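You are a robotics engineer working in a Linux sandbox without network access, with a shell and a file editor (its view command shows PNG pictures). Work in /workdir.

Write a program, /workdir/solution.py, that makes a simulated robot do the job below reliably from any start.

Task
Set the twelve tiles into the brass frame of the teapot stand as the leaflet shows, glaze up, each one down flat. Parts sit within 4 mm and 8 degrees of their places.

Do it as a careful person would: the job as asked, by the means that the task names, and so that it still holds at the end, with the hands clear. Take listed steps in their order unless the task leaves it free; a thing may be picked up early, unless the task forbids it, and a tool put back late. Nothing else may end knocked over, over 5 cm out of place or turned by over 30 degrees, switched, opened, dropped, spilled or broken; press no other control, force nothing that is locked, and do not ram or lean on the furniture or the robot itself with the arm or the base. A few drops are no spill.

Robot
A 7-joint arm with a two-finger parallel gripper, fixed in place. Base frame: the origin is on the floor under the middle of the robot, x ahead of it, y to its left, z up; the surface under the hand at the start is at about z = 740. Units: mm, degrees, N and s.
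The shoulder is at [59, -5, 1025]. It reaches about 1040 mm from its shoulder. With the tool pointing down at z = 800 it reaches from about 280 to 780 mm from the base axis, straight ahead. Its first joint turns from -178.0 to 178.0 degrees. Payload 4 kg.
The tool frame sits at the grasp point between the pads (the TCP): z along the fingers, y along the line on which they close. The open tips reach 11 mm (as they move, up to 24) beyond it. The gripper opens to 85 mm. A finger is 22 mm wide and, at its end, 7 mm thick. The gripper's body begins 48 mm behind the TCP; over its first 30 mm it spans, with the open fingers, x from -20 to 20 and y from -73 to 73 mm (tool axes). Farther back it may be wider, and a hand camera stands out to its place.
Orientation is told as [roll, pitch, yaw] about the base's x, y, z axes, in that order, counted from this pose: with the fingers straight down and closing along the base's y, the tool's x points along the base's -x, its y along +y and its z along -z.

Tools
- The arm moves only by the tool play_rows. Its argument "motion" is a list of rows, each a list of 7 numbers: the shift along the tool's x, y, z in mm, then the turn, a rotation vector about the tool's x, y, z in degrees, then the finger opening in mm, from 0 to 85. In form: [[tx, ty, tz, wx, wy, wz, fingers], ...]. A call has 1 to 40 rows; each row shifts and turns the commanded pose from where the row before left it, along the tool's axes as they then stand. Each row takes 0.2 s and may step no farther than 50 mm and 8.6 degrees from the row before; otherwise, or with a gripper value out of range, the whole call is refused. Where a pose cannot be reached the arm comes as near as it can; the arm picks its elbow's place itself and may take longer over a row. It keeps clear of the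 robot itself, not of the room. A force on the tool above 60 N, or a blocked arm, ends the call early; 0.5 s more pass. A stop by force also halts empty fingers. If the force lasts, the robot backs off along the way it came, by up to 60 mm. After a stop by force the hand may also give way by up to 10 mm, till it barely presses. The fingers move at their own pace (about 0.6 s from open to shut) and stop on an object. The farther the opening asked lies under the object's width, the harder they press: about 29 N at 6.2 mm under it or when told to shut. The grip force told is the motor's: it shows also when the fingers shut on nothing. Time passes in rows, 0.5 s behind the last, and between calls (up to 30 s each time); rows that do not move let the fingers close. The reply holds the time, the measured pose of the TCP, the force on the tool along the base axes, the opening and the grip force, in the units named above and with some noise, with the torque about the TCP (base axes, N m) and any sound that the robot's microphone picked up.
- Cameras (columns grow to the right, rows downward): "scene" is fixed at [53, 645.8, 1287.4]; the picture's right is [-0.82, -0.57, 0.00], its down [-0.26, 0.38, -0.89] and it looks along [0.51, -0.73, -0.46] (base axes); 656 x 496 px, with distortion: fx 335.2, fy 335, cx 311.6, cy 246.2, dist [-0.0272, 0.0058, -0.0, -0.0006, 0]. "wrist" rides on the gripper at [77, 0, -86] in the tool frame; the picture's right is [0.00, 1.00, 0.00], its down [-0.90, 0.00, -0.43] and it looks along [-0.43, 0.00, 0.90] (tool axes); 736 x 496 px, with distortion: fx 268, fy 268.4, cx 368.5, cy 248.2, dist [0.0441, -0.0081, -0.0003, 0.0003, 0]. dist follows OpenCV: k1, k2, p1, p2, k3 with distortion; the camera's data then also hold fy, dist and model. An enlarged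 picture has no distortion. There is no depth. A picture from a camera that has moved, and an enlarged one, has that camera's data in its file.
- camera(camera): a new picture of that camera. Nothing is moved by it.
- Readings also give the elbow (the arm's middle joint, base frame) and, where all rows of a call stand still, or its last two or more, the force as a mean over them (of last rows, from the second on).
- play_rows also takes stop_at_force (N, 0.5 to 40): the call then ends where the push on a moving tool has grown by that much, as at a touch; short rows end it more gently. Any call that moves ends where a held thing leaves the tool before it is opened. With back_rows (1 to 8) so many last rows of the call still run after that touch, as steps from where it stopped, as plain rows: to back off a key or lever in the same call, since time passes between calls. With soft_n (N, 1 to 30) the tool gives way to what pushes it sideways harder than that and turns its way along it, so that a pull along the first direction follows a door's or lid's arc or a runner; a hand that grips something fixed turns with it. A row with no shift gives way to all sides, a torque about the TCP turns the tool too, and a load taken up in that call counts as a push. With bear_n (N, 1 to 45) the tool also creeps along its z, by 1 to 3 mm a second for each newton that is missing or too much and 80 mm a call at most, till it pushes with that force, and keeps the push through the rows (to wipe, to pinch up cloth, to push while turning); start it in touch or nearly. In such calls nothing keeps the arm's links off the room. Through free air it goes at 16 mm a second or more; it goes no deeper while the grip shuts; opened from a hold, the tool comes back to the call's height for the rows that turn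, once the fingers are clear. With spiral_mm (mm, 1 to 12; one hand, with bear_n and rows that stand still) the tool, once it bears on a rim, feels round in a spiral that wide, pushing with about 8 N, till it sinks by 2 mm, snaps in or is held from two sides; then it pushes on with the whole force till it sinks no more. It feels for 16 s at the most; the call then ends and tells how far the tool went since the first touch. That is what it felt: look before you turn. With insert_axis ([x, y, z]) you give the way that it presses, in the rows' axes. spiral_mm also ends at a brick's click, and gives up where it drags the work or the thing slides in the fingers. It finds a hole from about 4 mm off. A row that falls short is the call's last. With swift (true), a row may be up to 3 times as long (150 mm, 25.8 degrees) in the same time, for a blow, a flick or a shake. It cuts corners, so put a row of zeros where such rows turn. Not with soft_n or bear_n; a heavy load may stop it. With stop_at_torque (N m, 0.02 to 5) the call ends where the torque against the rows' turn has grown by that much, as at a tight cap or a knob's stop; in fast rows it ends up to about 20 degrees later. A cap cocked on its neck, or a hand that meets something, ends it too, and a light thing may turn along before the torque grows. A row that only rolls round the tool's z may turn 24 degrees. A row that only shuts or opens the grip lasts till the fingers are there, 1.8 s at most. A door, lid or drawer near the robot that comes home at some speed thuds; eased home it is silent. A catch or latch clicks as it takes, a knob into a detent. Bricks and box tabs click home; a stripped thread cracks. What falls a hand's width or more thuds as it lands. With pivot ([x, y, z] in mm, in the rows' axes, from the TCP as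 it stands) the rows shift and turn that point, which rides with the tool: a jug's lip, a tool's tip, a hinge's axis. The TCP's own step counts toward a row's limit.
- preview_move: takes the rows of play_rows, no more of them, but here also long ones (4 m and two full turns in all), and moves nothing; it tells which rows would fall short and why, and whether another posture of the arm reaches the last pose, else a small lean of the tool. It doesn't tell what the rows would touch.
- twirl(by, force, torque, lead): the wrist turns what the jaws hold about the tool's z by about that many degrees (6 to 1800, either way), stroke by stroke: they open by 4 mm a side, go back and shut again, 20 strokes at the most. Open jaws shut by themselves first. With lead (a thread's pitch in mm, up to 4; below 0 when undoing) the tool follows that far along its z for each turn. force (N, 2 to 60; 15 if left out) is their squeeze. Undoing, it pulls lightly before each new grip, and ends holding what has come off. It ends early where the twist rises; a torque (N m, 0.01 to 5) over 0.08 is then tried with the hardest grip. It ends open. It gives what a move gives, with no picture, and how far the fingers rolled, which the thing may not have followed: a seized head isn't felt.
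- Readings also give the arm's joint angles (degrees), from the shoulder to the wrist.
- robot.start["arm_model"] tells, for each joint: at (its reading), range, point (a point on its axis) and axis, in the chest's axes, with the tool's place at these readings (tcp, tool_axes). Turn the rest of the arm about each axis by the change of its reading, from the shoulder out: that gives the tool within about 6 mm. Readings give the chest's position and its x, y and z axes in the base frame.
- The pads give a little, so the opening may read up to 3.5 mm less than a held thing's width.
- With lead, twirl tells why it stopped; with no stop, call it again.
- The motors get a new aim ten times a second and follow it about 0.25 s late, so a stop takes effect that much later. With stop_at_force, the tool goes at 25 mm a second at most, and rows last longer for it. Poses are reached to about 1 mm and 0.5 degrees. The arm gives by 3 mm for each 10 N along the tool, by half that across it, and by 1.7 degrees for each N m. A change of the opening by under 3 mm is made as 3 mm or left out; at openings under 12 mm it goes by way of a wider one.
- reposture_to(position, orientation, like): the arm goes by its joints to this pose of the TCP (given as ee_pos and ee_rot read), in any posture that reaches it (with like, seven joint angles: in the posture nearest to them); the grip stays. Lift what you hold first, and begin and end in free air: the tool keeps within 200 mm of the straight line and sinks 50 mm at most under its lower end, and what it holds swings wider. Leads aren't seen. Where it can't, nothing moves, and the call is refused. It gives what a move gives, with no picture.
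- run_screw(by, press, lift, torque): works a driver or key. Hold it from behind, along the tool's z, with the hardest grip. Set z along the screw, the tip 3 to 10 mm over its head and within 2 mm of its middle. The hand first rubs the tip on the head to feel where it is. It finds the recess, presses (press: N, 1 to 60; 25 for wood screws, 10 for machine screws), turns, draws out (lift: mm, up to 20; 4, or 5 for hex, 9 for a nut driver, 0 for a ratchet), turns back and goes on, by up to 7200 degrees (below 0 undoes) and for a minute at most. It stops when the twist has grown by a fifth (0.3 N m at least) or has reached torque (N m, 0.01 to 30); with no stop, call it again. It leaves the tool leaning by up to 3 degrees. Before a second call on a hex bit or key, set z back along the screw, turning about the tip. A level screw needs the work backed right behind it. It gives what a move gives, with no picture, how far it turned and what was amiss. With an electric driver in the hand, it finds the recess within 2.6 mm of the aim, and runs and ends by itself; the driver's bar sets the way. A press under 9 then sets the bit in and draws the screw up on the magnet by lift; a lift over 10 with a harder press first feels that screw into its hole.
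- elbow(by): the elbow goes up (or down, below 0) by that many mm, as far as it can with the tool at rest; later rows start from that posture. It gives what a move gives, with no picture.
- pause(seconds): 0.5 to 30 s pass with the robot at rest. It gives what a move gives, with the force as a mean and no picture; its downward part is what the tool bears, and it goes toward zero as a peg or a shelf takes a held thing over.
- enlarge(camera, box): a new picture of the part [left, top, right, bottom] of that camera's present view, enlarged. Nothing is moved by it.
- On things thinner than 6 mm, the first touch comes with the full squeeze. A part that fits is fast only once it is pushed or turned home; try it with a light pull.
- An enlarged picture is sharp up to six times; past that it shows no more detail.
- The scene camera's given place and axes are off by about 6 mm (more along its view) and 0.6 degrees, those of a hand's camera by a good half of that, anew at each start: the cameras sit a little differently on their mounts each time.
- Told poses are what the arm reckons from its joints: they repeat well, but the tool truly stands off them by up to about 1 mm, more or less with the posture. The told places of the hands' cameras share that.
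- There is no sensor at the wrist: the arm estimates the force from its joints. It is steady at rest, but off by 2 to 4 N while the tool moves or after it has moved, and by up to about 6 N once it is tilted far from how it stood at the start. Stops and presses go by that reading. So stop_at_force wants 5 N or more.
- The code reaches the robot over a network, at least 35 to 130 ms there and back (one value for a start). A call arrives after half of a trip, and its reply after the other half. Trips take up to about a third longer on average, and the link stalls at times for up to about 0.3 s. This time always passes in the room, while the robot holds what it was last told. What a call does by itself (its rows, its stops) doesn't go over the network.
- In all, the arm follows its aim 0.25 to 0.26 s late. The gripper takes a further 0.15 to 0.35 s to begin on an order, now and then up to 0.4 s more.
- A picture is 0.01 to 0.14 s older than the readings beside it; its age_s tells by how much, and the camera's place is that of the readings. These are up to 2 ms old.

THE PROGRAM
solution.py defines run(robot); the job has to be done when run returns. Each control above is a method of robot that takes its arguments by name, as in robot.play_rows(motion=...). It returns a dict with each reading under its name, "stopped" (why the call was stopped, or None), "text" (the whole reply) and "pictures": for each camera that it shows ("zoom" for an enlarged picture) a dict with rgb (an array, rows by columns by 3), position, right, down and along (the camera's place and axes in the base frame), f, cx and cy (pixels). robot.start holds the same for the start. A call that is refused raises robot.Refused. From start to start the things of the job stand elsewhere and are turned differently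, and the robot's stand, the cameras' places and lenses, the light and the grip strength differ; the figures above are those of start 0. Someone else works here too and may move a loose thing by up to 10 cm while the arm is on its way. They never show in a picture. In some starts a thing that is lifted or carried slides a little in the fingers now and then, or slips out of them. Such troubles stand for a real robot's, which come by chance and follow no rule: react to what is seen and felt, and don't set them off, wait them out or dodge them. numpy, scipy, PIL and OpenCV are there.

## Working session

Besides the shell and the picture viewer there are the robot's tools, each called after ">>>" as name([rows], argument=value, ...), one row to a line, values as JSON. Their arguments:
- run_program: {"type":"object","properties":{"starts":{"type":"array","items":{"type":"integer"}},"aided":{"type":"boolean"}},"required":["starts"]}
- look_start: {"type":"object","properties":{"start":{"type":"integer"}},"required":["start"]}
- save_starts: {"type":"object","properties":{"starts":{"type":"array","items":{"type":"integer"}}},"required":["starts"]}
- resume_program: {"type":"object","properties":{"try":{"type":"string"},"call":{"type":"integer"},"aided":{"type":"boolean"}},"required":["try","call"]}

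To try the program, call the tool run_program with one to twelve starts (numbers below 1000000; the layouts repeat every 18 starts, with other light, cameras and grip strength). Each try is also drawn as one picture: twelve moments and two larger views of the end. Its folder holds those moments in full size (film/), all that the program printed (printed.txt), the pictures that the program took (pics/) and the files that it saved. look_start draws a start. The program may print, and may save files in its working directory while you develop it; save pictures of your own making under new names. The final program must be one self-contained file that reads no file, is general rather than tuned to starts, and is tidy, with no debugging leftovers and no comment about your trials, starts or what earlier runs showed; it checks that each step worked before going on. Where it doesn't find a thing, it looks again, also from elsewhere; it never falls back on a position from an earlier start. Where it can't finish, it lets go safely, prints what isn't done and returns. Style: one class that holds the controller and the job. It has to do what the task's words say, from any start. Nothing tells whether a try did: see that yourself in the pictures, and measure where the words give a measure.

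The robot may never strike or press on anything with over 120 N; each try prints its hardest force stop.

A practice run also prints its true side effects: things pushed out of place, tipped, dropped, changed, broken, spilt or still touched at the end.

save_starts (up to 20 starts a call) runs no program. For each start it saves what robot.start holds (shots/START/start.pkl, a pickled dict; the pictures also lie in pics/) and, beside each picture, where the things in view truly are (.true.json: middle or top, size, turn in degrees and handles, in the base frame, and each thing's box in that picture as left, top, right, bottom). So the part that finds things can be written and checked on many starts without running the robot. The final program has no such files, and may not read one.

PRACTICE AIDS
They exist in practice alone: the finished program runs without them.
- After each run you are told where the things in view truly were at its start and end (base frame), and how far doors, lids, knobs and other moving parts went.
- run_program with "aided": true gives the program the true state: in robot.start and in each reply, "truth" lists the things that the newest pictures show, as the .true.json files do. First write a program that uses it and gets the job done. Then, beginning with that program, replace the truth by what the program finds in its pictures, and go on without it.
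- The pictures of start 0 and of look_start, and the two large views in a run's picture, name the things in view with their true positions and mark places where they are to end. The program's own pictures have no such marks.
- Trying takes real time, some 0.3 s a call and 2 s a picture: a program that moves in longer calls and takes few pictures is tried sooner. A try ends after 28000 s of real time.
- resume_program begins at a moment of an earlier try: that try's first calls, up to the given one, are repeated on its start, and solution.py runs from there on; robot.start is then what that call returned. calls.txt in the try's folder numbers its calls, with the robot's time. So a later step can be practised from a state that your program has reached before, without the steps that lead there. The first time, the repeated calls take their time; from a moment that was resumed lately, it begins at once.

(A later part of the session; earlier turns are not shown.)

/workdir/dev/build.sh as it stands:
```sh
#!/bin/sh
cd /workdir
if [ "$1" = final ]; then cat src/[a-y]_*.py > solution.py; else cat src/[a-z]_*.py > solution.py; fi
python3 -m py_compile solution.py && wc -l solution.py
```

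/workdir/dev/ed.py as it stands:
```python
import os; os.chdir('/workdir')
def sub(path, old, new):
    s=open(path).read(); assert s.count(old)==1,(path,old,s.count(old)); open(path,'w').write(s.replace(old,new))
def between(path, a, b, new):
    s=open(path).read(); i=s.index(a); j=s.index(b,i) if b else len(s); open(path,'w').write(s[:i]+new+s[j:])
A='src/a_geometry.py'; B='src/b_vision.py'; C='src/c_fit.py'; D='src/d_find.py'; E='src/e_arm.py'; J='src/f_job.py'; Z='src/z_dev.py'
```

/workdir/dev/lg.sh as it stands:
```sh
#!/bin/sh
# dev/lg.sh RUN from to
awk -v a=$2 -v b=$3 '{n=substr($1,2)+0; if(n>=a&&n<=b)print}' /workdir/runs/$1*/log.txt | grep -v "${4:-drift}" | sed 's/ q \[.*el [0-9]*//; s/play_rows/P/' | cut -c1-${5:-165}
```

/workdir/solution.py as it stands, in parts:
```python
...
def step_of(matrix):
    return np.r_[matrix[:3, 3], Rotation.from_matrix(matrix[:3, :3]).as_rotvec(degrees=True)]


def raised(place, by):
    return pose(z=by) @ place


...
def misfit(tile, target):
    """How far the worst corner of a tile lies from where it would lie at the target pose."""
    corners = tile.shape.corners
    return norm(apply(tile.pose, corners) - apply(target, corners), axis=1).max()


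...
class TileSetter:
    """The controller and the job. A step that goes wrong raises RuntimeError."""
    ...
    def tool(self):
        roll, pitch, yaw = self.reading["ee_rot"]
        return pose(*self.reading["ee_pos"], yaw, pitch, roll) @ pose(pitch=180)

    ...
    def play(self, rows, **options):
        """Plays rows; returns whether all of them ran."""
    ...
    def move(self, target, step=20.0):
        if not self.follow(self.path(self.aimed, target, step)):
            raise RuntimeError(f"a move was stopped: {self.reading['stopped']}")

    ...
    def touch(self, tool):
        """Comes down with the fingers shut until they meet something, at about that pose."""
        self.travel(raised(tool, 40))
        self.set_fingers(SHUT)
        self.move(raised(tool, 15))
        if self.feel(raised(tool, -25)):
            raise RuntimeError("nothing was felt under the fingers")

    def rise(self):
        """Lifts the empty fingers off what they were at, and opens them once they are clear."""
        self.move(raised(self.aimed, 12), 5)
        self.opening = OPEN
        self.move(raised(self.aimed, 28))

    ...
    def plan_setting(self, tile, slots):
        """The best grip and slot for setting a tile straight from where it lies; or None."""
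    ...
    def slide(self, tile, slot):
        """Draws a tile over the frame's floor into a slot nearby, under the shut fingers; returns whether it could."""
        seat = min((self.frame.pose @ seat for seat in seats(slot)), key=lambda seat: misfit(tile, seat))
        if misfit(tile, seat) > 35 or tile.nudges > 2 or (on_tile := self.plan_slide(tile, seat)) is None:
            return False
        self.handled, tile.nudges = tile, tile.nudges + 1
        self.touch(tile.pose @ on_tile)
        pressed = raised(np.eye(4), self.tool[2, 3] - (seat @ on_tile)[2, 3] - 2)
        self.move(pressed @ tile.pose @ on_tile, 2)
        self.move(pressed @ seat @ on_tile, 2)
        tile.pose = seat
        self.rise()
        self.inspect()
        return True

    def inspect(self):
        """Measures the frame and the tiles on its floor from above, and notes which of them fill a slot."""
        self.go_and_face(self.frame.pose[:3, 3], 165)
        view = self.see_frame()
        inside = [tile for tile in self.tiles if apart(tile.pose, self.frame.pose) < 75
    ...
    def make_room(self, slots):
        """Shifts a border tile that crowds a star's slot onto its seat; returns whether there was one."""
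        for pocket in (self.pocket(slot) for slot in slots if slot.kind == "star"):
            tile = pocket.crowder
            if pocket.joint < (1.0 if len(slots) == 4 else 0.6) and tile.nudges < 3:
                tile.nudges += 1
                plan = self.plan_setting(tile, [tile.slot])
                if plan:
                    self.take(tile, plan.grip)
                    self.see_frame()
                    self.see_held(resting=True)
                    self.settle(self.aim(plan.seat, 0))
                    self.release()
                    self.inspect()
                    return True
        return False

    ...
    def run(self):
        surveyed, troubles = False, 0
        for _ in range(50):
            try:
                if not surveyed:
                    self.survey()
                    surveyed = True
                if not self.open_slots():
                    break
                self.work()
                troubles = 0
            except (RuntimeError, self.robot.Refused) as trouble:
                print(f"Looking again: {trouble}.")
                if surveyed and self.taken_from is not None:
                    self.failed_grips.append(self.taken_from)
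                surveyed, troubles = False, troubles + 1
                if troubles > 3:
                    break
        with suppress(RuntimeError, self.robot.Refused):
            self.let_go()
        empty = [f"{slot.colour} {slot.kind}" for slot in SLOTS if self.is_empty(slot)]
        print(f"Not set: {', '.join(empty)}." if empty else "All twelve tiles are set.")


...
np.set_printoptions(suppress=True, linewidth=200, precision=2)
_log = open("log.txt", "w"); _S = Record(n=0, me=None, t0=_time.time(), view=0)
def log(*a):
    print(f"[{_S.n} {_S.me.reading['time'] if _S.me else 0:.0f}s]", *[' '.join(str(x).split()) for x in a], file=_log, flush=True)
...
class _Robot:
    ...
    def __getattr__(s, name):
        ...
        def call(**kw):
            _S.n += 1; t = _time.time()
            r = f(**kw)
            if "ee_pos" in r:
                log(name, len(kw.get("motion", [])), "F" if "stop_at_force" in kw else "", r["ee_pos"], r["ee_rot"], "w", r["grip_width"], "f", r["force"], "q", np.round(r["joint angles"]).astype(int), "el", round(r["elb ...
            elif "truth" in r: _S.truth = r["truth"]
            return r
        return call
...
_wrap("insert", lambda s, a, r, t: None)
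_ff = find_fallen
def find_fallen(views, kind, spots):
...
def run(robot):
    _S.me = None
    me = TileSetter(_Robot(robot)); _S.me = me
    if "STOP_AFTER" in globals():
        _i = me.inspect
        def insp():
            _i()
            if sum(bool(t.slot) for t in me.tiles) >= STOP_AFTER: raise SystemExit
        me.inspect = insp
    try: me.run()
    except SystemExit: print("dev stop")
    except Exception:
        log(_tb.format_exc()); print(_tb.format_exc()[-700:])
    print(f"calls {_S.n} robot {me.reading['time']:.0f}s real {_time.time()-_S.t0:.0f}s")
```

```bash
cd /workdir && grep -n "SLID\|CHECK\|TOOK\|NUDG\|TILES\|TROUBLE" runs/030_start138/log.txt | cut -c1-220; dev/lg.sh 030 58 110 'drift\|inspectL corner\|inspectL star' 170 | head -70
```

```text
91:[68 832s] TILES 12 [('white', '(644.77 129.80 764.42 y29.6 t0.0)', 0.96), ('blue', '(629.52 69.09 764.42 y29.8 t0.0)', 0.95), ('yellow', '(585.07 147.37 764.42 y31.4 t0.0)', 0.94), ('teal', '(593.59 61.99 764.42 y-15.
107:[70 864s] CHECK 10 s+0.2+0.1/0.95 s+0.2-1.6/0.94 s+0.9-0.3/0.96 e-0.1-0.1/0.94 e+0.3-0.9/0.95 e+0.8-0.2/0.95 e!-7.3-3.2/0.94 c+0.5-1.2/0.97 c-0.3-0.6/0.97 c+0.9-1.2/0.97 c+0.5-0.2/0.91 J 1.2
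108:[70 864s] SLIDEPLAN (561.64 112.63 764.50 y-103.0 t0.0) (560.48 120.49 764.49 y-105.6 t0.0) (0.00 -6.00 23.68 y90.0 t0.0) 2.1s
138:[80 882s] CHECK 11 s+0.2+0.1/0.96 s+0.2-1.6/0.94 s+1.0-0.3/0.94 e-0.1-0.1/0.94 e+0.2-0.9/0.95 e+0.8-0.2/0.95 e-2.5-0.8/0.93 c+0.5-1.2/0.97 c-0.3-0.6/0.96 c+0.9-1.1/0.97 c+0.3+0.1/0.91 J 0.0
139:[80 882s] SLID edge
148:[85 892s] TOOK red (576.74 294.10 759.40 y3.6 t0.0) grip 55.0 cost -30 lean 0 hold [-0.37 -0.38 11.4 ]
191:[101 911s] CHECK 11 s+0.2+0.1/0.96 s+0.3-1.6/0.94 s+1.0-0.4/0.95 e-0.6+0.1/0.94 e+0.3-0.9/0.96 e+0.8-0.2/0.96 e-2.5-0.8/0.96 c+0.5-1.2/0.97 c-0.3-0.6/0.97 c+0.9-1.2/0.97 s!-1.4+0.3/0.93 c-0.4+0.2/0.97 J 0.7
219:[109 924s] CHECK 12 s+0.2+0.1/0.96 s+0.2-1.6/0.90 s+1.0-0.4/0.95 e-0.6+0.1/0.94 e+0.3-0.9/0.95 e+0.8-0.2/0.96 e-2.4-0.5/0.97 c+0.5-1.2/0.97 c-0.3-0.6/0.96 c+0.9-1.1/0.98 s-1.4+0.4/0.90 c-0.4+0.2/0.97 J
[61 789s] P 15  [619.3, 114.3, 891.2] [-0.1, 24.9, -168.6] w 85.3 f [-2.2, -2.4, 0.6]   3.8
[63 794s] P 10  [659.8, 149.5, 892.1] [-0.2, 0.1, -108.8] w 85.3 f [-0.4, -0.6, 0.1]   2.6
[64 796s] FALLEN corner [('(666.02 140.14 763.99 y164.4 t0.2)', 0.93), ('(639.62 47.65 763.51 y74.3 t1.2)', 0.93), ('(574.88 166.37 764.36 y-106.2 t3.4)', 0.92), ('(607.8
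[65 796s] P 9  [489.2, 111.4, 892.4] [-0.1, 25.3, -165.3] w 85.3 f [-0.1, -0.4, 0.9]   30.2
[67 829s] P 10  [528.2, 149.3, 891.7] [0.1, 0.0, -105.2] w 85.3 f [0.4, -0.4, 0.6]   2.5
[68 832s] FALLEN corner [('(548.12 75.29 764.45 y-13.6 t0.8)', 0.9), ('(574.57 166.88 765.20 y-105.6 t1.4)', 0.8), ('(558.10 97.93 765.21 y-103.5 t8.0)', 0.72), ('(578.83
[68 832s] TOLD black (548.12 75.20 764.42 y-13.8 t0.0) 0.90
[68 832s] TILES 12 [('white', '(644.77 129.80 764.42 y29.6 t0.0)', 0.96), ('blue', '(629.52 69.09 764.42 y29.8 t0.0)', 0.95), ('yellow', '(585.07 147.37 764.42 y31.4 t0.0
[69 832s] P 10  [574.6, 102.0, 818.7] [0.0, 24.7, -168.6] w 85.3 f [-0.3, -0.7, 0.7]   29.2
[70 864s] fit see_frame frame 0.97 (605.99 107.78 764.49 y74.4 t0.1) d [-0.5 -0.27 0.08 -0.02 0.1 0.02] 
[70 864s] fit inspectL edge 0.94 (593.35 62.10 764.50 y-15.6 t0.0) d [-0.26 0.04 0.01 -0. -0. 0.09] SEAT [ 0.11 -0.15 0.01 -0. -0. -0.03]
[70 864s] fit inspectL edge 0.95 (652.42 95.09 764.50 y74.5 t0.0) d [-0.1 0.2 0.01 -0. -0. 0. ] SEAT [ 0.26 -0.88 0.01 -0. -0. 0.07]
[70 864s] fit inspectL edge 0.95 (619.08 154.03 764.50 y164.5 t0.0) d [ 0.21 0.23 0.01 -0. 0. 0.09] SEAT [-0.17 -0.81 0.01 -0. 0. 0.07]
[70 864s] fit inspectL edge 0.94 (561.64 112.63 764.50 y-103.0 t0.0) d [ 0.48 -0.12 0.01 -0. -0. 0.06] SEAT [ 7.26 3.23 0.01 -0. -0. 2.55]
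[70 864s] fit inspectF corner 0.91 (548.10 75.37 765.41 y-13.9 t3.4) d [-0.06 0.16 0.92 -2.02 2.73 -0.06] SEAT [ 0.55 0.81 0.92 -2.07 2.7 1.78]
[70 864s] CHECK 10 s+0.2+0.1/0.95 s+0.2-1.6/0.94 s+0.9-0.3/0.96 e-0.1-0.1/0.94 e+0.3-0.9/0.95 e+0.8-0.2/0.95 e!-7.3-3.2/0.94 c+0.5-1.2/0.97 c-0.3-0.6/0.97 c+0.9-1.2/0.97 
[70 864s] SLIDEPLAN (561.64 112.63 764.50 y-103.0 t0.0) (560.48 120.49 764.49 y-105.6 t0.0) (0.00 -6.00 23.68 y90.0 t0.0) 2.1s
[71 864s] P 6  [555.9, 113.6, 828.5] [-0.1, 0.1, 167.0] w 85.3 f [0.3, -1.3, 0.2]   4.9
[72 870s] P 3  [555.9, 113.5, 828.4] [-0.1, 0.1, 167.1] w 0.0 f [0.3, -1.3, 0.2]   2.0
[73 872s] P 3  [556.5, 114.2, 802.8] [-0.1, 0.1, 167.1] w 0.0 f [0.4, -0.7, 0.6]   1.3
[74 873s] P 15 F [556.1, 114.9, 788.2] [-0.1, 0.1, 167.1] w 0.0 f [-0.3, -1.4, 2.1] stopped in row 8: the force on the tool changed by as much as was asked; the commanded
[75 875s] P 3  [555.9, 114.0, 788.2] [0.1, -0.1, 166.6] w 0.0 f [1.0, -0.9, 5.3]   2.5
[76 876s] P 6  [556.1, 119.9, 788.1] [-0.1, 0.1, 164.2] w 0.0 f [0.3, -3.7, 5.6]   4.0
[77 878s] P 4  [555.2, 121.7, 796.8] [-0.2, 0.0, 164.3] w 0.0 f [-0.4, -2.1, -1.6]   2.0
[78 880s] P 3  [555.0, 121.9, 824.7] [0.0, -0.2, 164.3] w 85.3 f [0.8, -1.8, -2.0]   1.2
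[79 881s] P 6  [573.9, 101.4, 820.0] [0.1, 24.9, -168.7] w 85.3 f [0.3, -0.2, 0.3]   1.7
[80 882s] fit see_frame frame 0.97 (606.12 107.81 764.29 y74.4 t0.1) d [ 0.06 -0.11 -0.2 -0.01 0.07 -0.04] 
[80 882s] fit inspectL edge 0.94 (593.44 62.15 764.29 y-15.7 t0.0) d [-0.01 0.02 0. -0. -0. 0.01] SEAT [ 0.1 -0.13 0. -0. -0. -0.02]
[80 882s] fit inspectL edge 0.95 (652.53 95.04 764.29 y74.4 t0.0) d [-0.05 -0. 0. -0. -0. -0.01] SEAT [ 0.22 -0.88 0. -0. -0. 0.06]
[80 882s] fit inspectL edge 0.95 (619.23 154.05 764.29 y164.4 t0.0) d [ 0.01 -0.01 0.01 -0. -0. -0. ] SEAT [-0.16 -0.82 0.01 -0. -0. 0.07]
[80 882s] fit inspectL edge 0.93 (560.70 117.87 764.29 y-105.6 t0.0) d [ 2.46 0.91 0. -0. -0. 0.02] SEAT [ 2.55 0.8 0. -0. -0. 0.07]
[80 882s] CHECK 11 s+0.2+0.1/0.96 s+0.2-1.6/0.94 s+1.0-0.3/0.94 e-0.1-0.1/0.94 e+0.2-0.9/0.95 e+0.8-0.2/0.95 e-2.5-0.8/0.93 c+0.5-1.2/0.97 c-0.3-0.6/0.96 c+0.9-1.1/0.97 c
[80 882s] SLID edge
[81 882s] P 7  [575.8, 295.0, 805.7] [0.2, -0.3, -154.0] w 67.3 f [1.2, -1.4, 0.2]   4.4
[82 887s] fit takeL star 0.87 (576.74 294.10 759.40 y3.6 t0.0) d [ 0.27 -1.03 0. 0.01 0.04 0.12] 
[83 887s] P 2  [576.9, 294.2, 785.8] [0.1, -0.2, -154.0] w 67.3 f [0.2, -0.9, 0.1]   1.1
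[84 888s] P 7 F [576.9, 293.7, 770.3] [0.1, -0.2, -154.0] w 67.3 f [0.7, -0.8, 0.5]   1.9
[85 890s] P 3  [577.2, 293.9, 770.8] [0.0, 0.2, -154.0] w 55.7 f [0.6, -1.8, 2.2]   1.7
[85 892s] TOOK red (576.74 294.10 759.40 y3.6 t0.0) grip 55.0 cost -30 lean 0 hold [-0.37 -0.38 11.4 ]
[86 892s] P 5  [576.2, 293.8, 805.9] [0.0, 0.2, -154.0] w 55.7 f [0.2, -1.1, -1.2]   1.7
[87 894s] P 9  [568.5, 84.4, 806.8] [-0.1, 0.3, -173.2] w 55.7 f [-0.3, -1.3, -0.5]   2.5
[88 896s] fit see_frame frame 0.91 (606.40 107.68 764.28 y74.3 t0.1) d [-0.05 -0.3 -0.01 0.13 0.02 -0.02] 
[89 896s] fit see_heldL star 0.91 (569.18 84.04 795.40 y-14.8 t0.1) d [ 1.19 -0.42 0. -0.01 -0.02 0.86] SEAT [ 1.85 -1.52 31.12 0.13 -0.03 0.88]
[89 896s] fit see_heldF star 0.91 (569.24 84.07 795.48 y-14.7 t0.3) d [ 1.24 -0.37 0.08 -0.18 -0.28 0.95] SEAT [ 1.9 -1.47 31.2 -0.04 -0.29 0.97]
[90 896s] P 6 F [567.3, 86.1, 792.5] [-0.1, 0.2, -174.2] w 55.7 f [0.3, -1.2, 0.1]   2.1
[91 898s] P 4 F [567.6, 84.8, 792.7] [-0.1, 0.2, -174.2] w 55.7 f [0.7, -1.3, -0.3]   1.4
[92 900s] P 4 F [566.6, 85.2, 792.6] [-0.1, 0.2, -174.3] w 55.7 f [3.1, -0.5, -1.6]   1.4
[93 901s] P 4 F [567.2, 86.0, 793.1] [-0.1, 0.1, -173.7] w 55.7 f [1.1, -1.6, 0.3]   1.4
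[94 902s] P 4 F [566.9, 85.0, 792.2] [0.2, 0.3, -174.1] w 55.7 f [-0.7, -1.2, -0.1]   1.4
[95 904s] P 4 F [567.0, 85.3, 784.7] [0.2, 0.3, -174.1] w 55.7 f [-0.3, -0.9, 1.1]   1.9
[96 905s] fit see_heldL star 0.90 (567.30 84.51 773.31 y-15.8 t0.2) d [-0.26 -0.45 0.01 0. 0. -0.14] SEAT [-0.08 -1.57 9.03 -0.15 -0.15 -0.16]
[96 905s] fit see_heldF star 0.91 (567.72 84.56 773.86 y-15.8 t0.3) d [ 0.12 -0.29 0.56 0.02 -0.09 -0.12] SEAT [ 0.3 -1.41 9.58 -0.13 -0.23 -0.14]
[97 905s] P 3  [567.0, 85.3, 784.7] [0.2, 0.3, -174.1] w 62.3 f [-0.3, -0.8, 1.8]   2.5
[98 907s] P 4  [567.3, 85.6, 796.7] [0.2, 0.4, -174.1] w 62.3 f [0.7, 0.0, -0.8]   0.9
[99 908s] P 3  [567.0, 86.2, 824.7] [0.2, 0.4, -174.1] w 85.3 f [-0.7, -0.7, -2.3]   0.7
[100 909s] P 5  [574.8, 101.8, 819.3] [-0.2, 25.0, -169.0] w 85.3 f [0.2, -2.1, 0.5]   0.9
[101 911s] fit see_frame frame 0.95 (606.16 107.64 764.42 y74.4 t0.1) d [-0.1 0.22 0.15 -0. 0.06 0.08] 
[101 911s] fit inspectL edge 0.94 (593.22 61.55 764.43 y-14.9 t0.0) d [-0.18 -0.49 0. -0. -0. 0.66] SEAT [-0.08 -0.62 0. -0. -0. 0.64]
[101 911s] fit inspectL edge 0.96 (652.60 94.97 764.43 y74.5 t0.0) d [ 0.05 0. 0.01 -0. -0. 0.01] SEAT [ 0.27 -0.88 0.01 -0. -0. 0.07]
[101 911s] fit inspectL edge 0.96 (619.30 153.89 764.43 y164.4 t0.0) d [-0.07 -0.01 0.01 -0. -0. -0.04] SEAT [-0.23 -0.83 0.01 -0. -0. 0.03]
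[101 911s] fit inspectL edge 0.96 (560.80 117.75 764.43 y-105.6 t0.0) d [-0.1 0.04 0. -0. -0. -0.05] SEAT [ 2.45 0.84 0. -0. -0. 0.02]
[101 911s] fit inspectF star 0.93 (566.94 84.66 765.56 y-15.8 t2.3) d [-0.39 0.05 1.14 2.3 -0.15 -0.02] SEAT [-0.3 -1.38 1.14 2.3 -0.16 -0.26]
[101 911s] CHECK 11 s+0.2+0.1/0.96 s+0.3-1.6/0.94 s+1.0-0.4/0.95 e-0.6+0.1/0.94 e+0.3-0.9/0.96 e+0.8-0.2/0.96 e-2.5-0.8/0.96 c+0.5-1.2/0.97 c-0.3-0.6/0.97 c+0.9-1.2/0.97 
[102 911s] P 5  [567.1, 84.8, 829.5] [0.3, 0.0, -170.2] w 85.3 f [1.0, -1.7, -0.9]   1.6
[103 914s] P 3  [566.9, 84.9, 829.3] [0.3, 0.0, -170.2] w 0.0 f [0.9, -1.6, -1.0]   1.1
[104 916s] P 3  [567.2, 84.4, 803.7] [-0.2, -0.1, -170.7] w 0.0 f [-0.5, -0.3, 0.2]   0.8
[105 917s] P 15 F [566.9, 84.5, 788.0] [-0.2, -0.1, -170.7] w 0.0 f [-0.1, -1.5, 1.4] stopped in row 9: the force on the tool changed by as much as was asked; the command
[106 919s] P 4  [566.8, 84.5, 800.1] [-0.2, -0.1, -170.7] w 0.0 f [1.5, -1.5, -1.4]   1.9
[107 921s] P 3  [567.0, 85.0, 828.0] [-0.2, 0.0, -170.7] w 85.3 f [0.0, -0.7, -1.0]   1.5
[107 922s] TOUCH [566.94 84.66 765.56] 764.3158333394427
```

```bash
cd /workdir && PYTHONPATH=dev python3 - <<'E'
from ed import *
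between(J,'        self.touch(tile.pose @ on_tile)\n','        self.inspect()\n        return True\n\n    def inspect','''        self.touch(tile.pose @ on_tile)
        start, end = (raised(place @ on_tile, self.tool[2, 3] - (place @ on_tile)[2, 3] - 2) for place in (tile.pose, seat))
        self.move(start, 2)
        self.move(end, 2)
        lag = step_of(inv(self.tool) @ end) * [1, 1, 0, 0, 0, 0]        # the arm gives under the drag
        self.play([lag, np.zeros(6)])
        tile.pose = seat
        self.rise()
''')
sub(J,'''                tile.nudges += 1
                plan = self.plan_setting(tile, [tile.slot])
                if plan:
                    self.take''','''                plan = self.plan_setting(tile, [tile.slot])
                if plan:
                    tile.nudges += 1
                    self.take''')
sub(J,'''                    self.inspect()
                    return True
        return False

    def set_tile''','''                    self.inspect()
                    return True
                if misfit(tile, self.frame.pose @ tile.slot.seat) > 1.5 and self.slide(tile, tile.slot):
                    return True
        return False

    def set_tile''')
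sub(J,"if troubles > 3:","if troubles > 5:")
sub(J,"for _ in range(50):","for _ in range(70):")
sub(Z,'''            _S.n += 1; t = _time.time()
''','''            _S.n += 1; t = _time.time()
            if name == "play_rows" and _S.sab and len(kw["motion"]) > 5 and _S.me.held and "stop_at_force" not in kw and abs(sum(r[2] for r in kw["motion"])) < 15:
                M = [list(r) for r in kw["motion"]]; k = max(len(M) - int(_S.rng.integers(4, 8)), 0); _S.sab = False
                for r in M[k:]: r[6] = _S.me.reading["grip_width"] + 6
                kw["motion"] = M + [[0] * 6 + [M[-1][6]]] * 2 + [[0] * 7] * 4; log("SABOTAGE", _S.me.held.colour, len(M) - k)
''')
sub(Z,"_S = Record(n=0,","_S = Record(sab=False, count=Counter(), n=0,")
sub(Z,'''_ff = find_fallen''','''_ins = TileSetter.insert
def insert(self, seat, width):
    _S.count[self.held.kind] += 1
    _S.sab = _S.count[self.held.kind] in _S.plan.get(self.held.kind, ())
    try: return _ins(self, seat, width)
    finally: _S.sab = False
TileSetter.insert = insert
_ff = find_fallen''')
sub(Z,'''    me = TileSetter(_Robot(robot)); _S.me = me
''','''    me = TileSetter(_Robot(robot)); _S.me = me
    _S.rng = np.random.default_rng(int(robot.start["pictures"]["wrist"]["rgb"].sum()) if "wrist" in robot.start.get("pictures", {}) else 1)
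    _S.plan = {"star": (int(_S.rng.integers(1, 3)), int(_S.rng.integers(4, 6)))} if "DROPS" in globals() else {}
''')
E
dev/build.sh; awk 'length>120' src/[a-y]*.py; echo "DROPS = 1" >> solution.py
```

```text
1679 solution.py
        start, end = (raised(place @ on_tile, self.tool[2, 3] - (place @ on_tile)[2, 3] - 2) for place in (tile.pose, seat))
```

>>> run_program(starts=[0,1,2,3,4,5,6,7,8,9], aided=true)

```text
start 0: the program ran to its end; ended at 939 s after 432 calls; force stops 0; side effects: none; picture: runs/031_start0/film.png
truly, at the start (base frame, mm): brass tile frame middle [583.0, -26.0, 752.0], turned -91.0 degrees; black corner tile middle [506.0, 265.0, 751.0], turned -73.0 degrees; teal edge tile middle [589.0, 293.0, 751.0], turned -101.0 degrees; blue star tile middle [668.0, 296.0, 751.0], turned -97.0 degrees; black corner tile middle [535.0, -206.0, 751.0], turned -97.0 degrees; teal edge tile middle [601.0, -210.0, 751.0], turned -107.0 degrees; white star tile middle [680.0, -213.0, 751.0], turned -104.0 degrees; black corner tile middle [526.0, 188.0, 751.0], turned -82.0 degrees; teal edge tile middle [590.0, 192.0, 751.0], turned -81.0 degrees; yellow star tile middle [669.0, 190.0, 751.0], turned -78.0 degrees; black corner tile middle [544.0, -301.0, 751.0], turned 41.0 degrees; teal edge tile middle [594.0, -313.0, 751.0], turned -93.0 degrees; red star tile middle [672.0, -319.0, 751.0], turned -102.0 degrees; brown tile tray middle [610.0, -261.0, 745.0], turned -94.0 degrees
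truly, at the end (base frame, mm): brass tile frame middle [583.0, -26.0, 752.0], turned -91.0 degrees; black corner tile middle [535.0, -73.0, 756.0], turned -2.0 degrees; teal edge tile middle [584.0, 22.0, 756.0], turned 179.0 degrees; blue star tile middle [551.0, 5.0, 756.0], turned -91.0 degrees; black corner tile middle [631.0, -75.0, 756.0], turned 89.0 degrees; teal edge tile middle [583.0, -74.0, 756.0], turned -1.0 degrees; white star tile middle [553.0, -58.0, 756.0], turned -91.0 degrees; black corner tile middle [536.0, 22.0, 756.0], turned -93.0 degrees; teal edge tile middle [631.0, -27.0, 756.0], turned 89.0 degrees; yellow star tile middle [614.0, -59.0, 756.0], turned -139.0 degrees; black corner tile middle [632.0, 22.0, 756.0], turned 179.0 degrees; teal edge tile middle [535.0, -25.0, 756.0], turned -91.0 degrees; red star tile middle [614.0, 4.0, 756.0], turned 45.0 degrees; brown tile tray middle [610.0, -261.0, 745.0], turned -94.0 degrees; grey tile tray middle [602.0, 243.0, 745.0], turned -89.0 degrees; tile leaflet middle [872.0, -15.0, 873.0], turned -87.0 degrees
Looking again: the tile slipped out of the fingers.
Looking again: the tile slipped out of the fingers.
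All twelve tiles are set.
calls 432 robot 939s real 1791s

start 1: the program ran to its end; ended at 826 s after 475 calls; force stops 0; side effects: none; picture: runs/031_start1/film.png
truly, at the start (base frame, mm): brass tile frame middle [646.0, 102.0, 752.0], turned 92.0 degrees; black corner tile middle [709.0, -234.0, 751.0], turned -124.0 degrees; teal edge tile middle [646.0, -184.0, 751.0], turned 77.0 degrees; blue star tile middle [567.0, -185.0, 751.0], turned 81.0 degrees; black corner tile middle [730.0, 305.0, 751.0], turned 87.0 degrees; teal edge tile middle [663.0, 305.0, 751.0], turned 78.0 degrees; white star tile middle [584.0, 302.0, 751.0], turned 80.0 degrees; black corner tile middle [713.0, -82.0, 751.0], turned 96.0 degrees; teal edge tile middle [649.0, -84.0, 751.0], turned 97.0 degrees; yellow star tile middle [570.0, -79.0, 751.0], turned 100.0 degrees; black corner tile middle [735.0, 406.0, 751.0], turned -179.0 degrees; teal edge tile middle [663.0, 407.0, 751.0], turned 91.0 degrees; red star tile middle [584.0, 408.0, 751.0], turned 82.0 degrees; tile leaflet middle [385.0, 121.0, 873.0], turned 89.0 degrees; grey tile tray middle [634.0, -134.0, 745.0], turned 88.0 degrees
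truly, at the end (base frame, mm): brass tile frame middle [646.0, 101.0, 752.0], turned 92.0 degrees; black corner tile middle [599.0, 52.0, 756.0], turned 2.0 degrees; teal edge tile middle [645.0, 150.0, 756.0], turned -178.0 degrees; blue star tile middle [679.0, 72.0, 756.0], turned 138.0 degrees; black corner tile middle [696.0, 55.0, 756.0], turned 92.0 degrees; teal edge tile middle [648.0, 54.0, 756.0], turned 2.0 degrees; white star tile middle [676.0, 134.0, 756.0], turned 90.0 degrees; black corner tile middle [692.0, 151.0, 756.0], turned -178.0 degrees; teal edge tile middle [694.0, 104.0, 756.0], turned 91.0 degrees; yellow star tile middle [615.0, 133.0, 756.0], turned 180.0 degrees; black corner tile middle [597.0, 148.0, 756.0], turned -88.0 degrees; teal edge tile middle [598.0, 100.0, 756.0], turned -88.0 degrees; red star tile middle [616.0, 70.0, 756.0], turned 45.0 degrees; tile leaflet middle [385.0, 121.0, 873.0], turned 89.0 degrees; grey tile tray middle [634.0, -134.0, 745.0], turned 88.0 degrees; brown tile tray middle [650.0, 355.0, 745.0], turned 90.0 degrees
Looking again: the tile slipped out of the fingers.
Looking again: the tile slipped out of the fingers.
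All twelve tiles are set.
calls 475 robot 826s real 1278s

start 2: the program ran to its end; ended at 749 s after 389 calls; force stops 0; side effects: none; picture: runs/031_start2/film.png
truly, at the start (base frame, mm): brass tile frame middle [602.0, 169.0, 752.0], turned 76.0 degrees; black corner tile middle [718.0, -84.0, 751.0], turned 22.0 degrees; teal edge tile middle [663.0, -135.0, 751.0], turned 79.0 degrees; blue star tile middle [584.0, -138.0, 751.0], turned 83.0 degrees; black corner tile middle [742.0, 348.0, 751.0], turned 84.0 degrees; teal edge tile middle [675.0, 351.0, 751.0], turned 74.0 degrees; white star tile middle [596.0, 353.0, 751.0], turned 77.0 degrees; black corner tile middle [727.0, -31.0, 751.0], turned 97.0 degrees; teal edge tile middle [663.0, -34.0, 751.0], turned 98.0 degrees; yellow star tile middle [584.0, -32.0, 751.0], turned 102.0 degrees; black corner tile middle [756.0, 480.0, 751.0], turned -90.0 degrees; teal edge tile middle [682.0, 454.0, 751.0], turned 87.0 degrees; red star tile middle [603.0, 459.0, 751.0], turned 78.0 degrees; tile leaflet middle [382.0, 164.0, 873.0], turned 91.0 degrees
truly, at the end (base frame, mm): brass tile frame middle [602.0, 169.0, 752.0], turned 76.0 degrees; black corner tile middle [544.0, 134.0, 756.0], turned -14.0 degrees; teal edge tile middle [614.0, 215.0, 756.0], turned 166.0 degrees; blue star tile middle [625.0, 131.0, 756.0], turned 117.0 degrees; black corner tile middle [637.0, 111.0, 756.0], turned 75.0 degrees; teal edge tile middle [590.0, 123.0, 756.0], turned -14.0 degrees; white star tile middle [641.0, 192.0, 756.0], turned 31.0 degrees; black corner tile middle [660.0, 203.0, 756.0], turned 166.0 degrees; teal edge tile middle [648.0, 157.0, 756.0],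 turned 76.0 degrees; yellow star tile middle [579.0, 208.0, 756.0], turned 116.0 degrees; black corner tile middle [567.0, 228.0, 756.0], turned -104.0 degrees; teal edge tile middle [555.0, 181.0, 756.0], turned -104.0 degrees; red star tile middle [563.0, 145.0, 756.0], turned 33.0 degrees; tile leaflet middle [382.0, 164.0, 873.0], turned 91.0 degrees; grey tile tray middle [650.0, -85.0, 745.0], turned 90.0 degrees; brown tile tray middle [666.0, 402.0, 745.0], turned 86.0 degrees
truly, parts that move: barrel pump handle turns from 0 (shut) to 40 (open) degrees: -0 at the start, -0 to -0 on the way, -0 at the end
Looking again: the black corner is not where it was.
Looking again: the tile slipped out of the fingers.
All twelve tiles are set.
calls 389 robot 749s real 1411s

start 3: the program ran to its end; ended at 857 s after 425 calls; force stops 0; side effects: none; picture: runs/031_start3/film.png
truly, at the start (base frame, mm): brass tile frame middle [624.0, 167.0, 752.0], turned -66.0 degrees; black corner tile middle [742.0, -241.0, 747.0], turned -6.0 degrees; teal edge tile middle [663.0, -135.0, 751.0], turned 79.0 degrees; blue star tile middle [584.0, -138.0, 751.0], turned 83.0 degrees; black corner tile middle [730.0, 355.0, 751.0], turned 87.0 degrees; teal edge tile middle [663.0, 355.0, 751.0], turned 78.0 degrees; white star tile middle [584.0, 352.0, 751.0], turned 80.0 degrees; black corner tile middle [727.0, -31.0, 751.0], turned 97.0 degrees; teal edge tile middle [663.0, -35.0, 751.0], turned 98.0 degrees; yellow star tile middle [584.0, -32.0, 751.0], turned 102.0 degrees; black corner tile middle [803.0, 453.0, 747.0], turned 93.0 degrees; teal edge tile middle [663.0, 457.0, 751.0], turned 91.0 degrees; red star tile middle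 [584.0, 458.0, 751.0], turned 82.0 degrees; tile leaflet middle [388.0, 117.0, 873.0], turned 92.0 degrees
truly, at the end (base frame, mm): brass tile frame middle [624.0, 167.0, 752.0], turned -66.0 degrees; black corner tile middle [561.0, 191.0, 756.0], turned -66.0 degrees; teal edge tile middle [667.0, 186.0, 756.0], turned 114.0 degrees; blue star tile middle [666.0, 152.0, 756.0], turned 69.0 degrees; black corner tile middle [599.0, 106.0, 756.0], turned 24.0 degrees; teal edge tile middle [604.0, 209.0, 756.0], turned -154.0 degrees; white star tile middle [640.0, 209.0, 756.0], turned 68.0 degrees; black corner tile middle [687.0, 143.0, 756.0], turned 114.0 degrees; teal edge tile middle [643.0, 124.0, 756.0], turned 24.0 degrees; yellow star tile middle [582.0, 183.0, 756.0], turned 115.0 degrees; black corner tile middle [648.0, 231.0, 756.0], turned -156.0 degrees; teal edge tile middle [580.0, 148.0, 756.0], turned -66.0 degrees; red star tile middle [608.0, 127.0, 756.0], turned -22.0 degrees; tile leaflet middle [388.0, 117.0, 873.0], turned 92.0 degrees; grey tile tray middle [650.0, -85.0, 745.0], turned 90.0 degrees; brown tile tray middle [650.0, 405.0, 745.0], turned 90.0 degrees
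truly, parts that move: barrel pump handle turns from 0 (shut) to 40 (open) degrees: -0 at the start, -0 to -0 on the way, -0 at the end
Looking again: the teal edge is not where it was.
Looking again: the tile slipped out of the fingers.
Looking again: the tile slipped out of the fingers.
All twelve tiles are set.
calls 425 robot 857s real 1529s

start 4: the program ran to its end; ended at 1129 s after 499 calls; force stops 0; side effects: none; picture: runs/031_start4/film.png
truly, at the start (base frame, mm): brass tile frame middle [645.0, 109.0, 752.0], turned 88.0 degrees; black corner tile middle [723.0, -296.0, 747.0], turned -129.0 degrees; teal edge tile middle [652.0, -192.0, 751.0], turned 80.0 degrees; blue star tile middle [573.0, -196.0, 751.0], turned 83.0 degrees; black corner tile middle [716.0, 304.0, 751.0], turned 90.0 degrees; teal edge tile middle [650.0, 300.0, 751.0], turned 81.0 degrees; white star tile middle [571.0, 293.0, 751.0], turned 83.0 degrees; black corner tile middle [715.0, -88.0, 751.0], turned 98.0 degrees; teal edge tile middle [650.0, -92.0, 751.0], turned 99.0 degrees; yellow star tile middle [572.0, -90.0, 751.0], turned 102.0 degrees; black corner tile middle [731.0, 362.0, 751.0], turned -88.0 degrees; teal edge tile middle [644.0, 402.0, 751.0], turned 94.0 degrees; red star tile middle [566.0, 399.0, 751.0], turned 85.0 degrees; grey tile tray middle [638.0, -143.0, 745.0], turned 91.0 degrees; tile leaflet middle [382.0, 116.0, 873.0], turned 92.0 degrees
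truly, at the end (base frame, mm): brass tile frame middle [645.0, 109.0, 752.0], turned 88.0 degrees; black corner tile middle [599.0, 157.0, 756.0], turned -92.0 degrees; teal edge tile middle [646.0, 156.0, 756.0], turned 178.0 degrees; blue star tile middle [674.0, 75.0, 756.0], turned 132.0 degrees; black corner tile middle [596.0, 62.0, 756.0], turned -2.0 degrees; teal edge tile middle [643.0, 60.0, 756.0], turned -2.0 degrees; white star tile middle [678.0, 139.0, 756.0], turned 88.0 degrees; black corner tile middle [694.0, 156.0, 756.0], turned 178.0 degrees; teal edge tile middle [692.0, 107.0, 756.0], turned 88.0 degrees; yellow star tile middle [615.0, 141.0, 756.0], turned -138.0 degrees; black corner tile middle [691.0, 59.0, 756.0], turned 88.0 degrees; teal edge tile middle [597.0, 110.0, 756.0], turned -92.0 degrees; red star tile middle [614.0, 79.0, 756.0], turned 88.0 degrees; tile leaflet middle [382.0, 116.0, 873.0], turned 92.0 degrees; grey tile tray middle [638.0, -143.0, 745.0], turned 91.0 degrees; brown tile tray middle [634.0, 349.0, 745.0], turned 93.0 degrees
Looking again: the tile slipped out of the fingers.
Looking again: a tile is not seen in the frame.
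Looking again: no corner tile can be taken.
Looking again: the tile slipped out of the fingers.
Looking again: the white star is not where it was.
All twelve tiles are set.
calls 499 robot 1129s real 2233s

start 5: the program ran to its end; ended at 947 s after 477 calls; force stops 0; side effects: none; picture: runs/031_start5/film.png
truly, at the start (base frame, mm): brass tile frame middle [618.0, 161.0, 752.0], turned 96.0 degrees; black corner tile middle [738.0, -140.0, 751.0], turned -113.0 degrees; teal edge tile middle [663.0, -135.0, 751.0], turned 79.0 degrees; blue star tile middle [584.0, -138.0, 751.0], turned 83.0 degrees; black corner tile middle [730.0, 355.0, 751.0], turned 87.0 degrees; teal edge tile middle [663.0, 355.0, 751.0], turned 78.0 degrees; white star tile middle [584.0, 352.0, 751.0], turned 80.0 degrees; black corner tile middle [727.0, -31.0, 751.0], turned 97.0 degrees; teal edge tile middle [663.0, -35.0, 751.0], turned 98.0 degrees; yellow star tile middle [584.0, -32.0, 751.0], turned 102.0 degrees; black corner tile middle [770.0, 569.0, 747.0], turned -12.0 degrees; teal edge tile middle [663.0, 457.0, 751.0], turned 91.0 degrees; red star tile middle [584.0, 458.0, 751.0], turned 82.0 degrees; tile leaflet middle [389.0, 161.0, 873.0], turned 85.0 degrees; brown tile tray middle [650.0, 405.0, 745.0], turned 90.0 degrees
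truly, at the end (base frame, mm): brass tile frame middle [618.0, 161.0, 752.0], turned 96.0 degrees; black corner tile middle [576.0, 107.0, 756.0], turned 7.0 degrees; teal edge tile middle [614.0, 208.0, 756.0], turned -174.0 degrees; blue star tile middle [651.0, 134.0, 756.0], turned 141.0 degrees; black corner tile middle [671.0, 119.0, 756.0], turned 96.0 degrees; teal edge tile middle [624.0, 114.0, 756.0], turned 6.0 degrees; white star tile middle [645.0, 195.0, 756.0], turned 96.0 degrees; black corner tile middle [659.0, 214.0, 756.0], turned -175.0 degrees; teal edge tile middle [666.0, 167.0, 756.0], turned 96.0 degrees; yellow star tile middle [583.0, 188.0, 756.0], turned 7.0 degrees; black corner tile middle [565.0, 203.0, 756.0], turned -84.0 degrees; teal edge tile middle [571.0, 156.0, 756.0], turned -84.0 degrees; red star tile middle [590.0, 126.0, 756.0], turned 56.0 degrees; tile leaflet middle [389.0, 161.0, 873.0], turned 85.0 degrees; grey tile tray middle [650.0, -85.0, 745.0], turned 90.0 degrees; brown tile tray middle [650.0, 405.0, 745.0], turned 90.0 degrees
Looking again: the black corner is not where it was.
Looking again: the tile slipped out of the fingers.
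Looking again: the tile slipped out of the fingers.
All twelve tiles are set.
calls 477 robot 947s real 1724s

start 6: the program ran to its end; ended at 1086 s after 458 calls; force stops 0; side effects: none; picture: runs/031_start6/film.png
truly, at the start (base frame, mm): brass tile frame middle [637.0, 119.0, 752.0], turned 180.0 degrees; black corner tile middle [835.0, -249.0, 747.0], turned 43.0 degrees; teal edge tile middle [663.0, -185.0, 751.0], turned 79.0 degrees; blue star tile middle [584.0, -188.0, 751.0], turned 83.0 degrees; black corner tile middle [730.0, 306.0, 751.0], turned 87.0 degrees; teal edge tile middle [663.0, 305.0, 751.0], turned 78.0 degrees; white star tile middle [584.0, 302.0, 751.0], turned 80.0 degrees; black corner tile middle [727.0, -81.0, 751.0], turned 97.0 degrees; teal edge tile middle [663.0, -84.0, 751.0], turned 98.0 degrees; yellow star tile middle [584.0, -82.0, 751.0], turned 102.0 degrees; black corner tile middle [709.0, 387.0, 751.0], turned -19.0 degrees; teal edge tile middle [663.0, 408.0, 751.0], turned 91.0 degrees; red star tile middle [584.0, 408.0, 751.0], turned 82.0 degrees; grey tile tray middle [650.0, -135.0, 745.0], turned 90.0 degrees; tile leaflet middle [385.0, 134.0, 873.0], turned 96.0 degrees
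truly, at the end (base frame, mm): brass tile frame middle [637.0, 119.0, 752.0], turned 180.0 degrees; black corner tile middle [590.0, 167.0, 756.0], turned -90.0 degrees; teal edge tile middle [637.0, 167.0, 756.0], turned -180.0 degrees; blue star tile middle [669.0, 88.0, 756.0], turned 134.0 degrees; black corner tile middle [686.0, 71.0, 756.0], turned 90.0 degrees; teal edge tile middle [637.0, 72.0, 756.0], turned -2.0 degrees; white star tile middle [669.0, 150.0, 756.0], turned 90.0 degrees; black corner tile middle [686.0, 167.0, 756.0], turned -180.0 degrees; teal edge tile middle [685.0, 119.0, 756.0], turned 90.0 degrees; yellow star tile middle [606.0, 151.0, 756.0], turned 179.0 degrees; black corner tile middle [590.0, 72.0, 756.0], turned 0.0 degrees; teal edge tile middle [590.0, 120.0, 756.0], turned -90.0 degrees; red star tile middle [607.0, 88.0, 756.0], turned 0.0 degrees; tile leaflet middle [385.0, 134.0, 873.0], turned 96.0 degrees; brown tile tray middle [650.0, 355.0, 745.0], turned 90.0 degrees; grey tile tray middle [650.0, -135.0, 745.0], turned 90.0 degrees
truly, parts that move: barrel pump handle turns from 0 (shut) to 40 (open) degrees: -0 at the start, -0 to -0 on the way, -0 at the end
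Looking again: the black corner is not where it was.
Looking again: the tile slipped out of the fingers.
Looking again: the tile slipped out of the fingers.
All twelve tiles are set.
calls 458 robot 1086s real 2102s

start 7: the program ran to its end; ended at 1519 s after 530 calls; force stops 0; side effects: none; picture: runs/031_start7/film.png
truly, at the start (base frame, mm): brass tile frame middle [670.0, 184.0, 752.0], turned 82.0 degrees; black corner tile middle [730.0, -184.0, 751.0], turned 32.0 degrees; teal edge tile middle [660.0, -143.0, 751.0], turned 78.0 degrees; blue star tile middle [582.0, -144.0, 751.0], turned 82.0 degrees; black corner tile middle [730.0, 355.0, 751.0], turned 87.0 degrees; teal edge tile middle [663.0, 355.0, 751.0], turned 78.0 degrees; white star tile middle [584.0, 352.0, 751.0], turned 80.0 degrees; black corner tile middle [727.0, -40.0, 751.0], turned 96.0 degrees; teal edge tile middle [662.0, -42.0, 751.0], turned 97.0 degrees; yellow star tile middle [584.0, -38.0, 751.0], turned 101.0 degrees; black corner tile middle [795.0, 547.0, 747.0], turned -160.0 degrees; teal edge tile middle [663.0, 457.0, 751.0], turned 91.0 degrees; red star tile middle [584.0, 458.0, 751.0], turned 82.0 degrees; tile leaflet middle [390.0, 97.0, 873.0], turned 91.0 degrees
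truly, at the end (base frame, mm): brass tile frame middle [670.0, 184.0, 752.0], turned 82.0 degrees; black corner tile middle [699.0, 353.0, 751.0], turned 133.0 degrees; teal edge tile middle [677.0, 231.0, 756.0], turned 172.0 degrees; blue star tile middle [582.0, -144.0, 751.0], turned 82.0 degrees; black corner tile middle [710.0, 131.0, 756.0], turned 81.0 degrees; teal edge tile middle [664.0, 138.0, 756.0], turned -10.0 degrees; white star tile middle [584.0, 352.0, 751.0], turned 80.0 degrees; black corner tile middle [725.0, 225.0, 756.0], turned 172.0 degrees; teal edge tile middle [718.0, 178.0, 756.0], turned 81.0 degrees; yellow star tile middle [626.0, 103.0, 760.0], turned 128.0 degrees; black corner tile middle [630.0, 238.0, 756.0], turned -98.0 degrees; teal edge tile middle [624.0, 193.0, 756.0], turned -97.0 degrees; red star tile middle [584.0, 458.0, 751.0], turned 82.0 degrees; brown tile tray middle [650.0, 405.0, 745.0], turned 90.0 degrees; tile leaflet middle [390.0, 98.0, 873.0], turned 91.0 degrees; grey tile tray middle [649.0, -93.0, 745.0], turned 89.0 degrees
Looking again: the tile slipped out of the fingers.
Looking again: a tile is not seen in the frame.
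Looking again: the black corner had to be pushed free.
Looking again: the black corner had to be pushed free.
Looking again: the black corner had to be pushed free.
Looking again: the black corner had to be pushed free.
Looking again: the black corner had to be pushed free.
Looking again: the black corner had to be pushed free.
Looking again: no corner tile can be taken.
Not set: black corner, red star, yellow star, white star, blue star.
calls 530 robot 1519s real 4413s

start 8: the program ran to its end; ended at 764 s after 397 calls; force stops 0; side effects: none; picture: runs/031_start8/film.png
truly, at the start (base frame, mm): brass tile frame middle [619.0, -21.0, 752.0], turned -87.0 degrees; black corner tile middle [519.0, 341.0, 751.0], turned -85.0 degrees; teal edge tile middle [594.0, 299.0, 751.0], turned -99.0 degrees; blue star tile middle [673.0, 306.0, 751.0], turned -95.0 degrees; black corner tile middle [520.0, -206.0, 751.0], turned -93.0 degrees; teal edge tile middle [587.0, -205.0, 751.0], turned -102.0 degrees; white star tile middle [666.0, -202.0, 751.0], turned -100.0 degrees; black corner tile middle [534.0, 193.0, 751.0], turned -80.0 degrees; teal edge tile middle [598.0, 199.0, 751.0], turned -79.0 degrees; yellow star tile middle [677.0, 200.0, 751.0], turned -76.0 degrees; black corner tile middle [448.0, -356.0, 747.0], turned 96.0 degrees; teal edge tile middle [587.0, -308.0, 751.0], turned -89.0 degrees; red star tile middle [666.0, -308.0, 751.0], turned -98.0 degrees; grey tile tray middle [609.0, 250.0, 745.0], turned -88.0 degrees
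truly, at the end (base frame, mm): brass tile frame middle [619.0, -21.0, 752.0], turned -87.0 degrees; black corner tile middle [665.0, 30.0, 756.0], turned -178.0 degrees; teal edge tile middle [571.0, -22.0, 756.0], turned -88.0 degrees; blue star tile middle [587.0, 9.0, 756.0], turned -89.0 degrees; black corner tile middle [570.0, 24.0, 756.0], turned -88.0 degrees; teal edge tile middle [667.0, -19.0, 756.0], turned 93.0 degrees; white star tile middle [589.0, -53.0, 756.0], turned -42.0 degrees; black corner tile middle [574.0, -69.0, 756.0], turned 3.0 degrees; teal edge tile middle [621.0, -68.0, 756.0], turned 2.0 degrees; yellow star tile middle [652.0, -51.0, 756.0], turned -134.0 degrees; black corner tile middle [668.0, -67.0, 756.0], turned 92.0 degrees; teal edge tile middle [617.0, 27.0, 756.0], turned -177.0 degrees; red star tile middle [650.0, 12.0, 756.0], turned -86.0 degrees; brown tile tray middle [600.0, -255.0, 745.0], turned -90.0 degrees; tile leaflet middle [871.0, -4.0, 873.0], turned -86.0 degrees; grey tile tray middle [609.0, 250.0, 745.0], turned -88.0 degrees
Looking again: the black corner is not where it was.
Looking again: the tile slipped out of the fingers.
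Looking again: the tile slipped out of the fingers.
All twelve tiles are set.
calls 397 robot 764s real 1261s

start 9: the program ran to its end; ended at 1168 s after 502 calls; force stops 0; side effects: none; picture: runs/031_start9/film.png
truly, at the start (base frame, mm): brass tile frame middle [629.0, 83.0, 752.0], turned 96.0 degrees; black corner tile middle [797.0, -210.0, 747.0], turned -94.0 degrees; teal edge tile middle [663.0, -235.0, 751.0], turned 79.0 degrees; blue star tile middle [584.0, -238.0, 751.0], turned 83.0 degrees; black corner tile middle [730.0, 255.0, 751.0], turned 87.0 degrees; teal edge tile middle [663.0, 255.0, 751.0], turned 78.0 degrees; white star tile middle [584.0, 252.0, 751.0], turned 80.0 degrees; black corner tile middle [727.0, -131.0, 751.0], turned 97.0 degrees; teal edge tile middle [663.0, -135.0, 751.0], turned 98.0 degrees; yellow star tile middle [584.0, -132.0, 751.0], turned 102.0 degrees; black corner tile middle [779.0, 451.0, 747.0], turned 8.0 degrees; teal edge tile middle [663.0, 357.0, 751.0], turned 91.0 degrees; red star tile middle [584.0, 358.0, 751.0], turned 82.0 degrees; tile leaflet middle [372.0, 57.0, 873.0], turned 91.0 degrees; brown tile tray middle [650.0, 305.0, 745.0], turned 90.0 degrees
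truly, at the end (base frame, mm): brass tile frame middle [629.0, 83.0, 752.0], turned 96.0 degrees; black corner tile middle [587.0, 31.0, 756.0], turned 5.0 degrees; teal edge tile middle [624.0, 130.0, 756.0], turned -173.0 degrees; blue star tile middle [664.0, 55.0, 756.0], turned 52.0 degrees; black corner tile middle [681.0, 41.0, 756.0], turned 96.0 degrees; teal edge tile middle [634.0, 36.0, 756.0], turned 6.0 degrees; white star tile middle [657.0, 116.0, 756.0], turned 95.0 degrees; black corner tile middle [671.0, 136.0, 756.0], turned -174.0 degrees; teal edge tile middle [677.0, 88.0, 756.0], turned 95.0 degrees; yellow star tile middle [595.0, 111.0, 756.0], turned 141.0 degrees; black corner tile middle [578.0, 125.0, 756.0], turned -84.0 degrees; teal edge tile middle [582.0, 78.0, 756.0], turned -84.0 degrees; red star tile middle [600.0, 49.0, 756.0], turned 96.0 degrees; tile leaflet middle [372.0, 57.0, 873.0], turned 91.0 degrees; brown tile tray middle [650.0, 305.0, 745.0], turned 90.0 degrees; grey tile tray middle [650.0, -185.0, 745.0], turned 90.0 degrees
truly, parts that move: barrel pump handle turns from 0 (shut) to 40 (open) degrees: -0 at the start, -0 to -0 on the way, -0 at the end
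Looking again: the tile slipped out of the fingers.
Looking again: the tile slipped out of the fingers.
Looking again: a tile is not seen in the frame.
Looking again: no corner tile can be taken.
All twelve tiles are set.
calls 502 robot 1168s real 2668s
```

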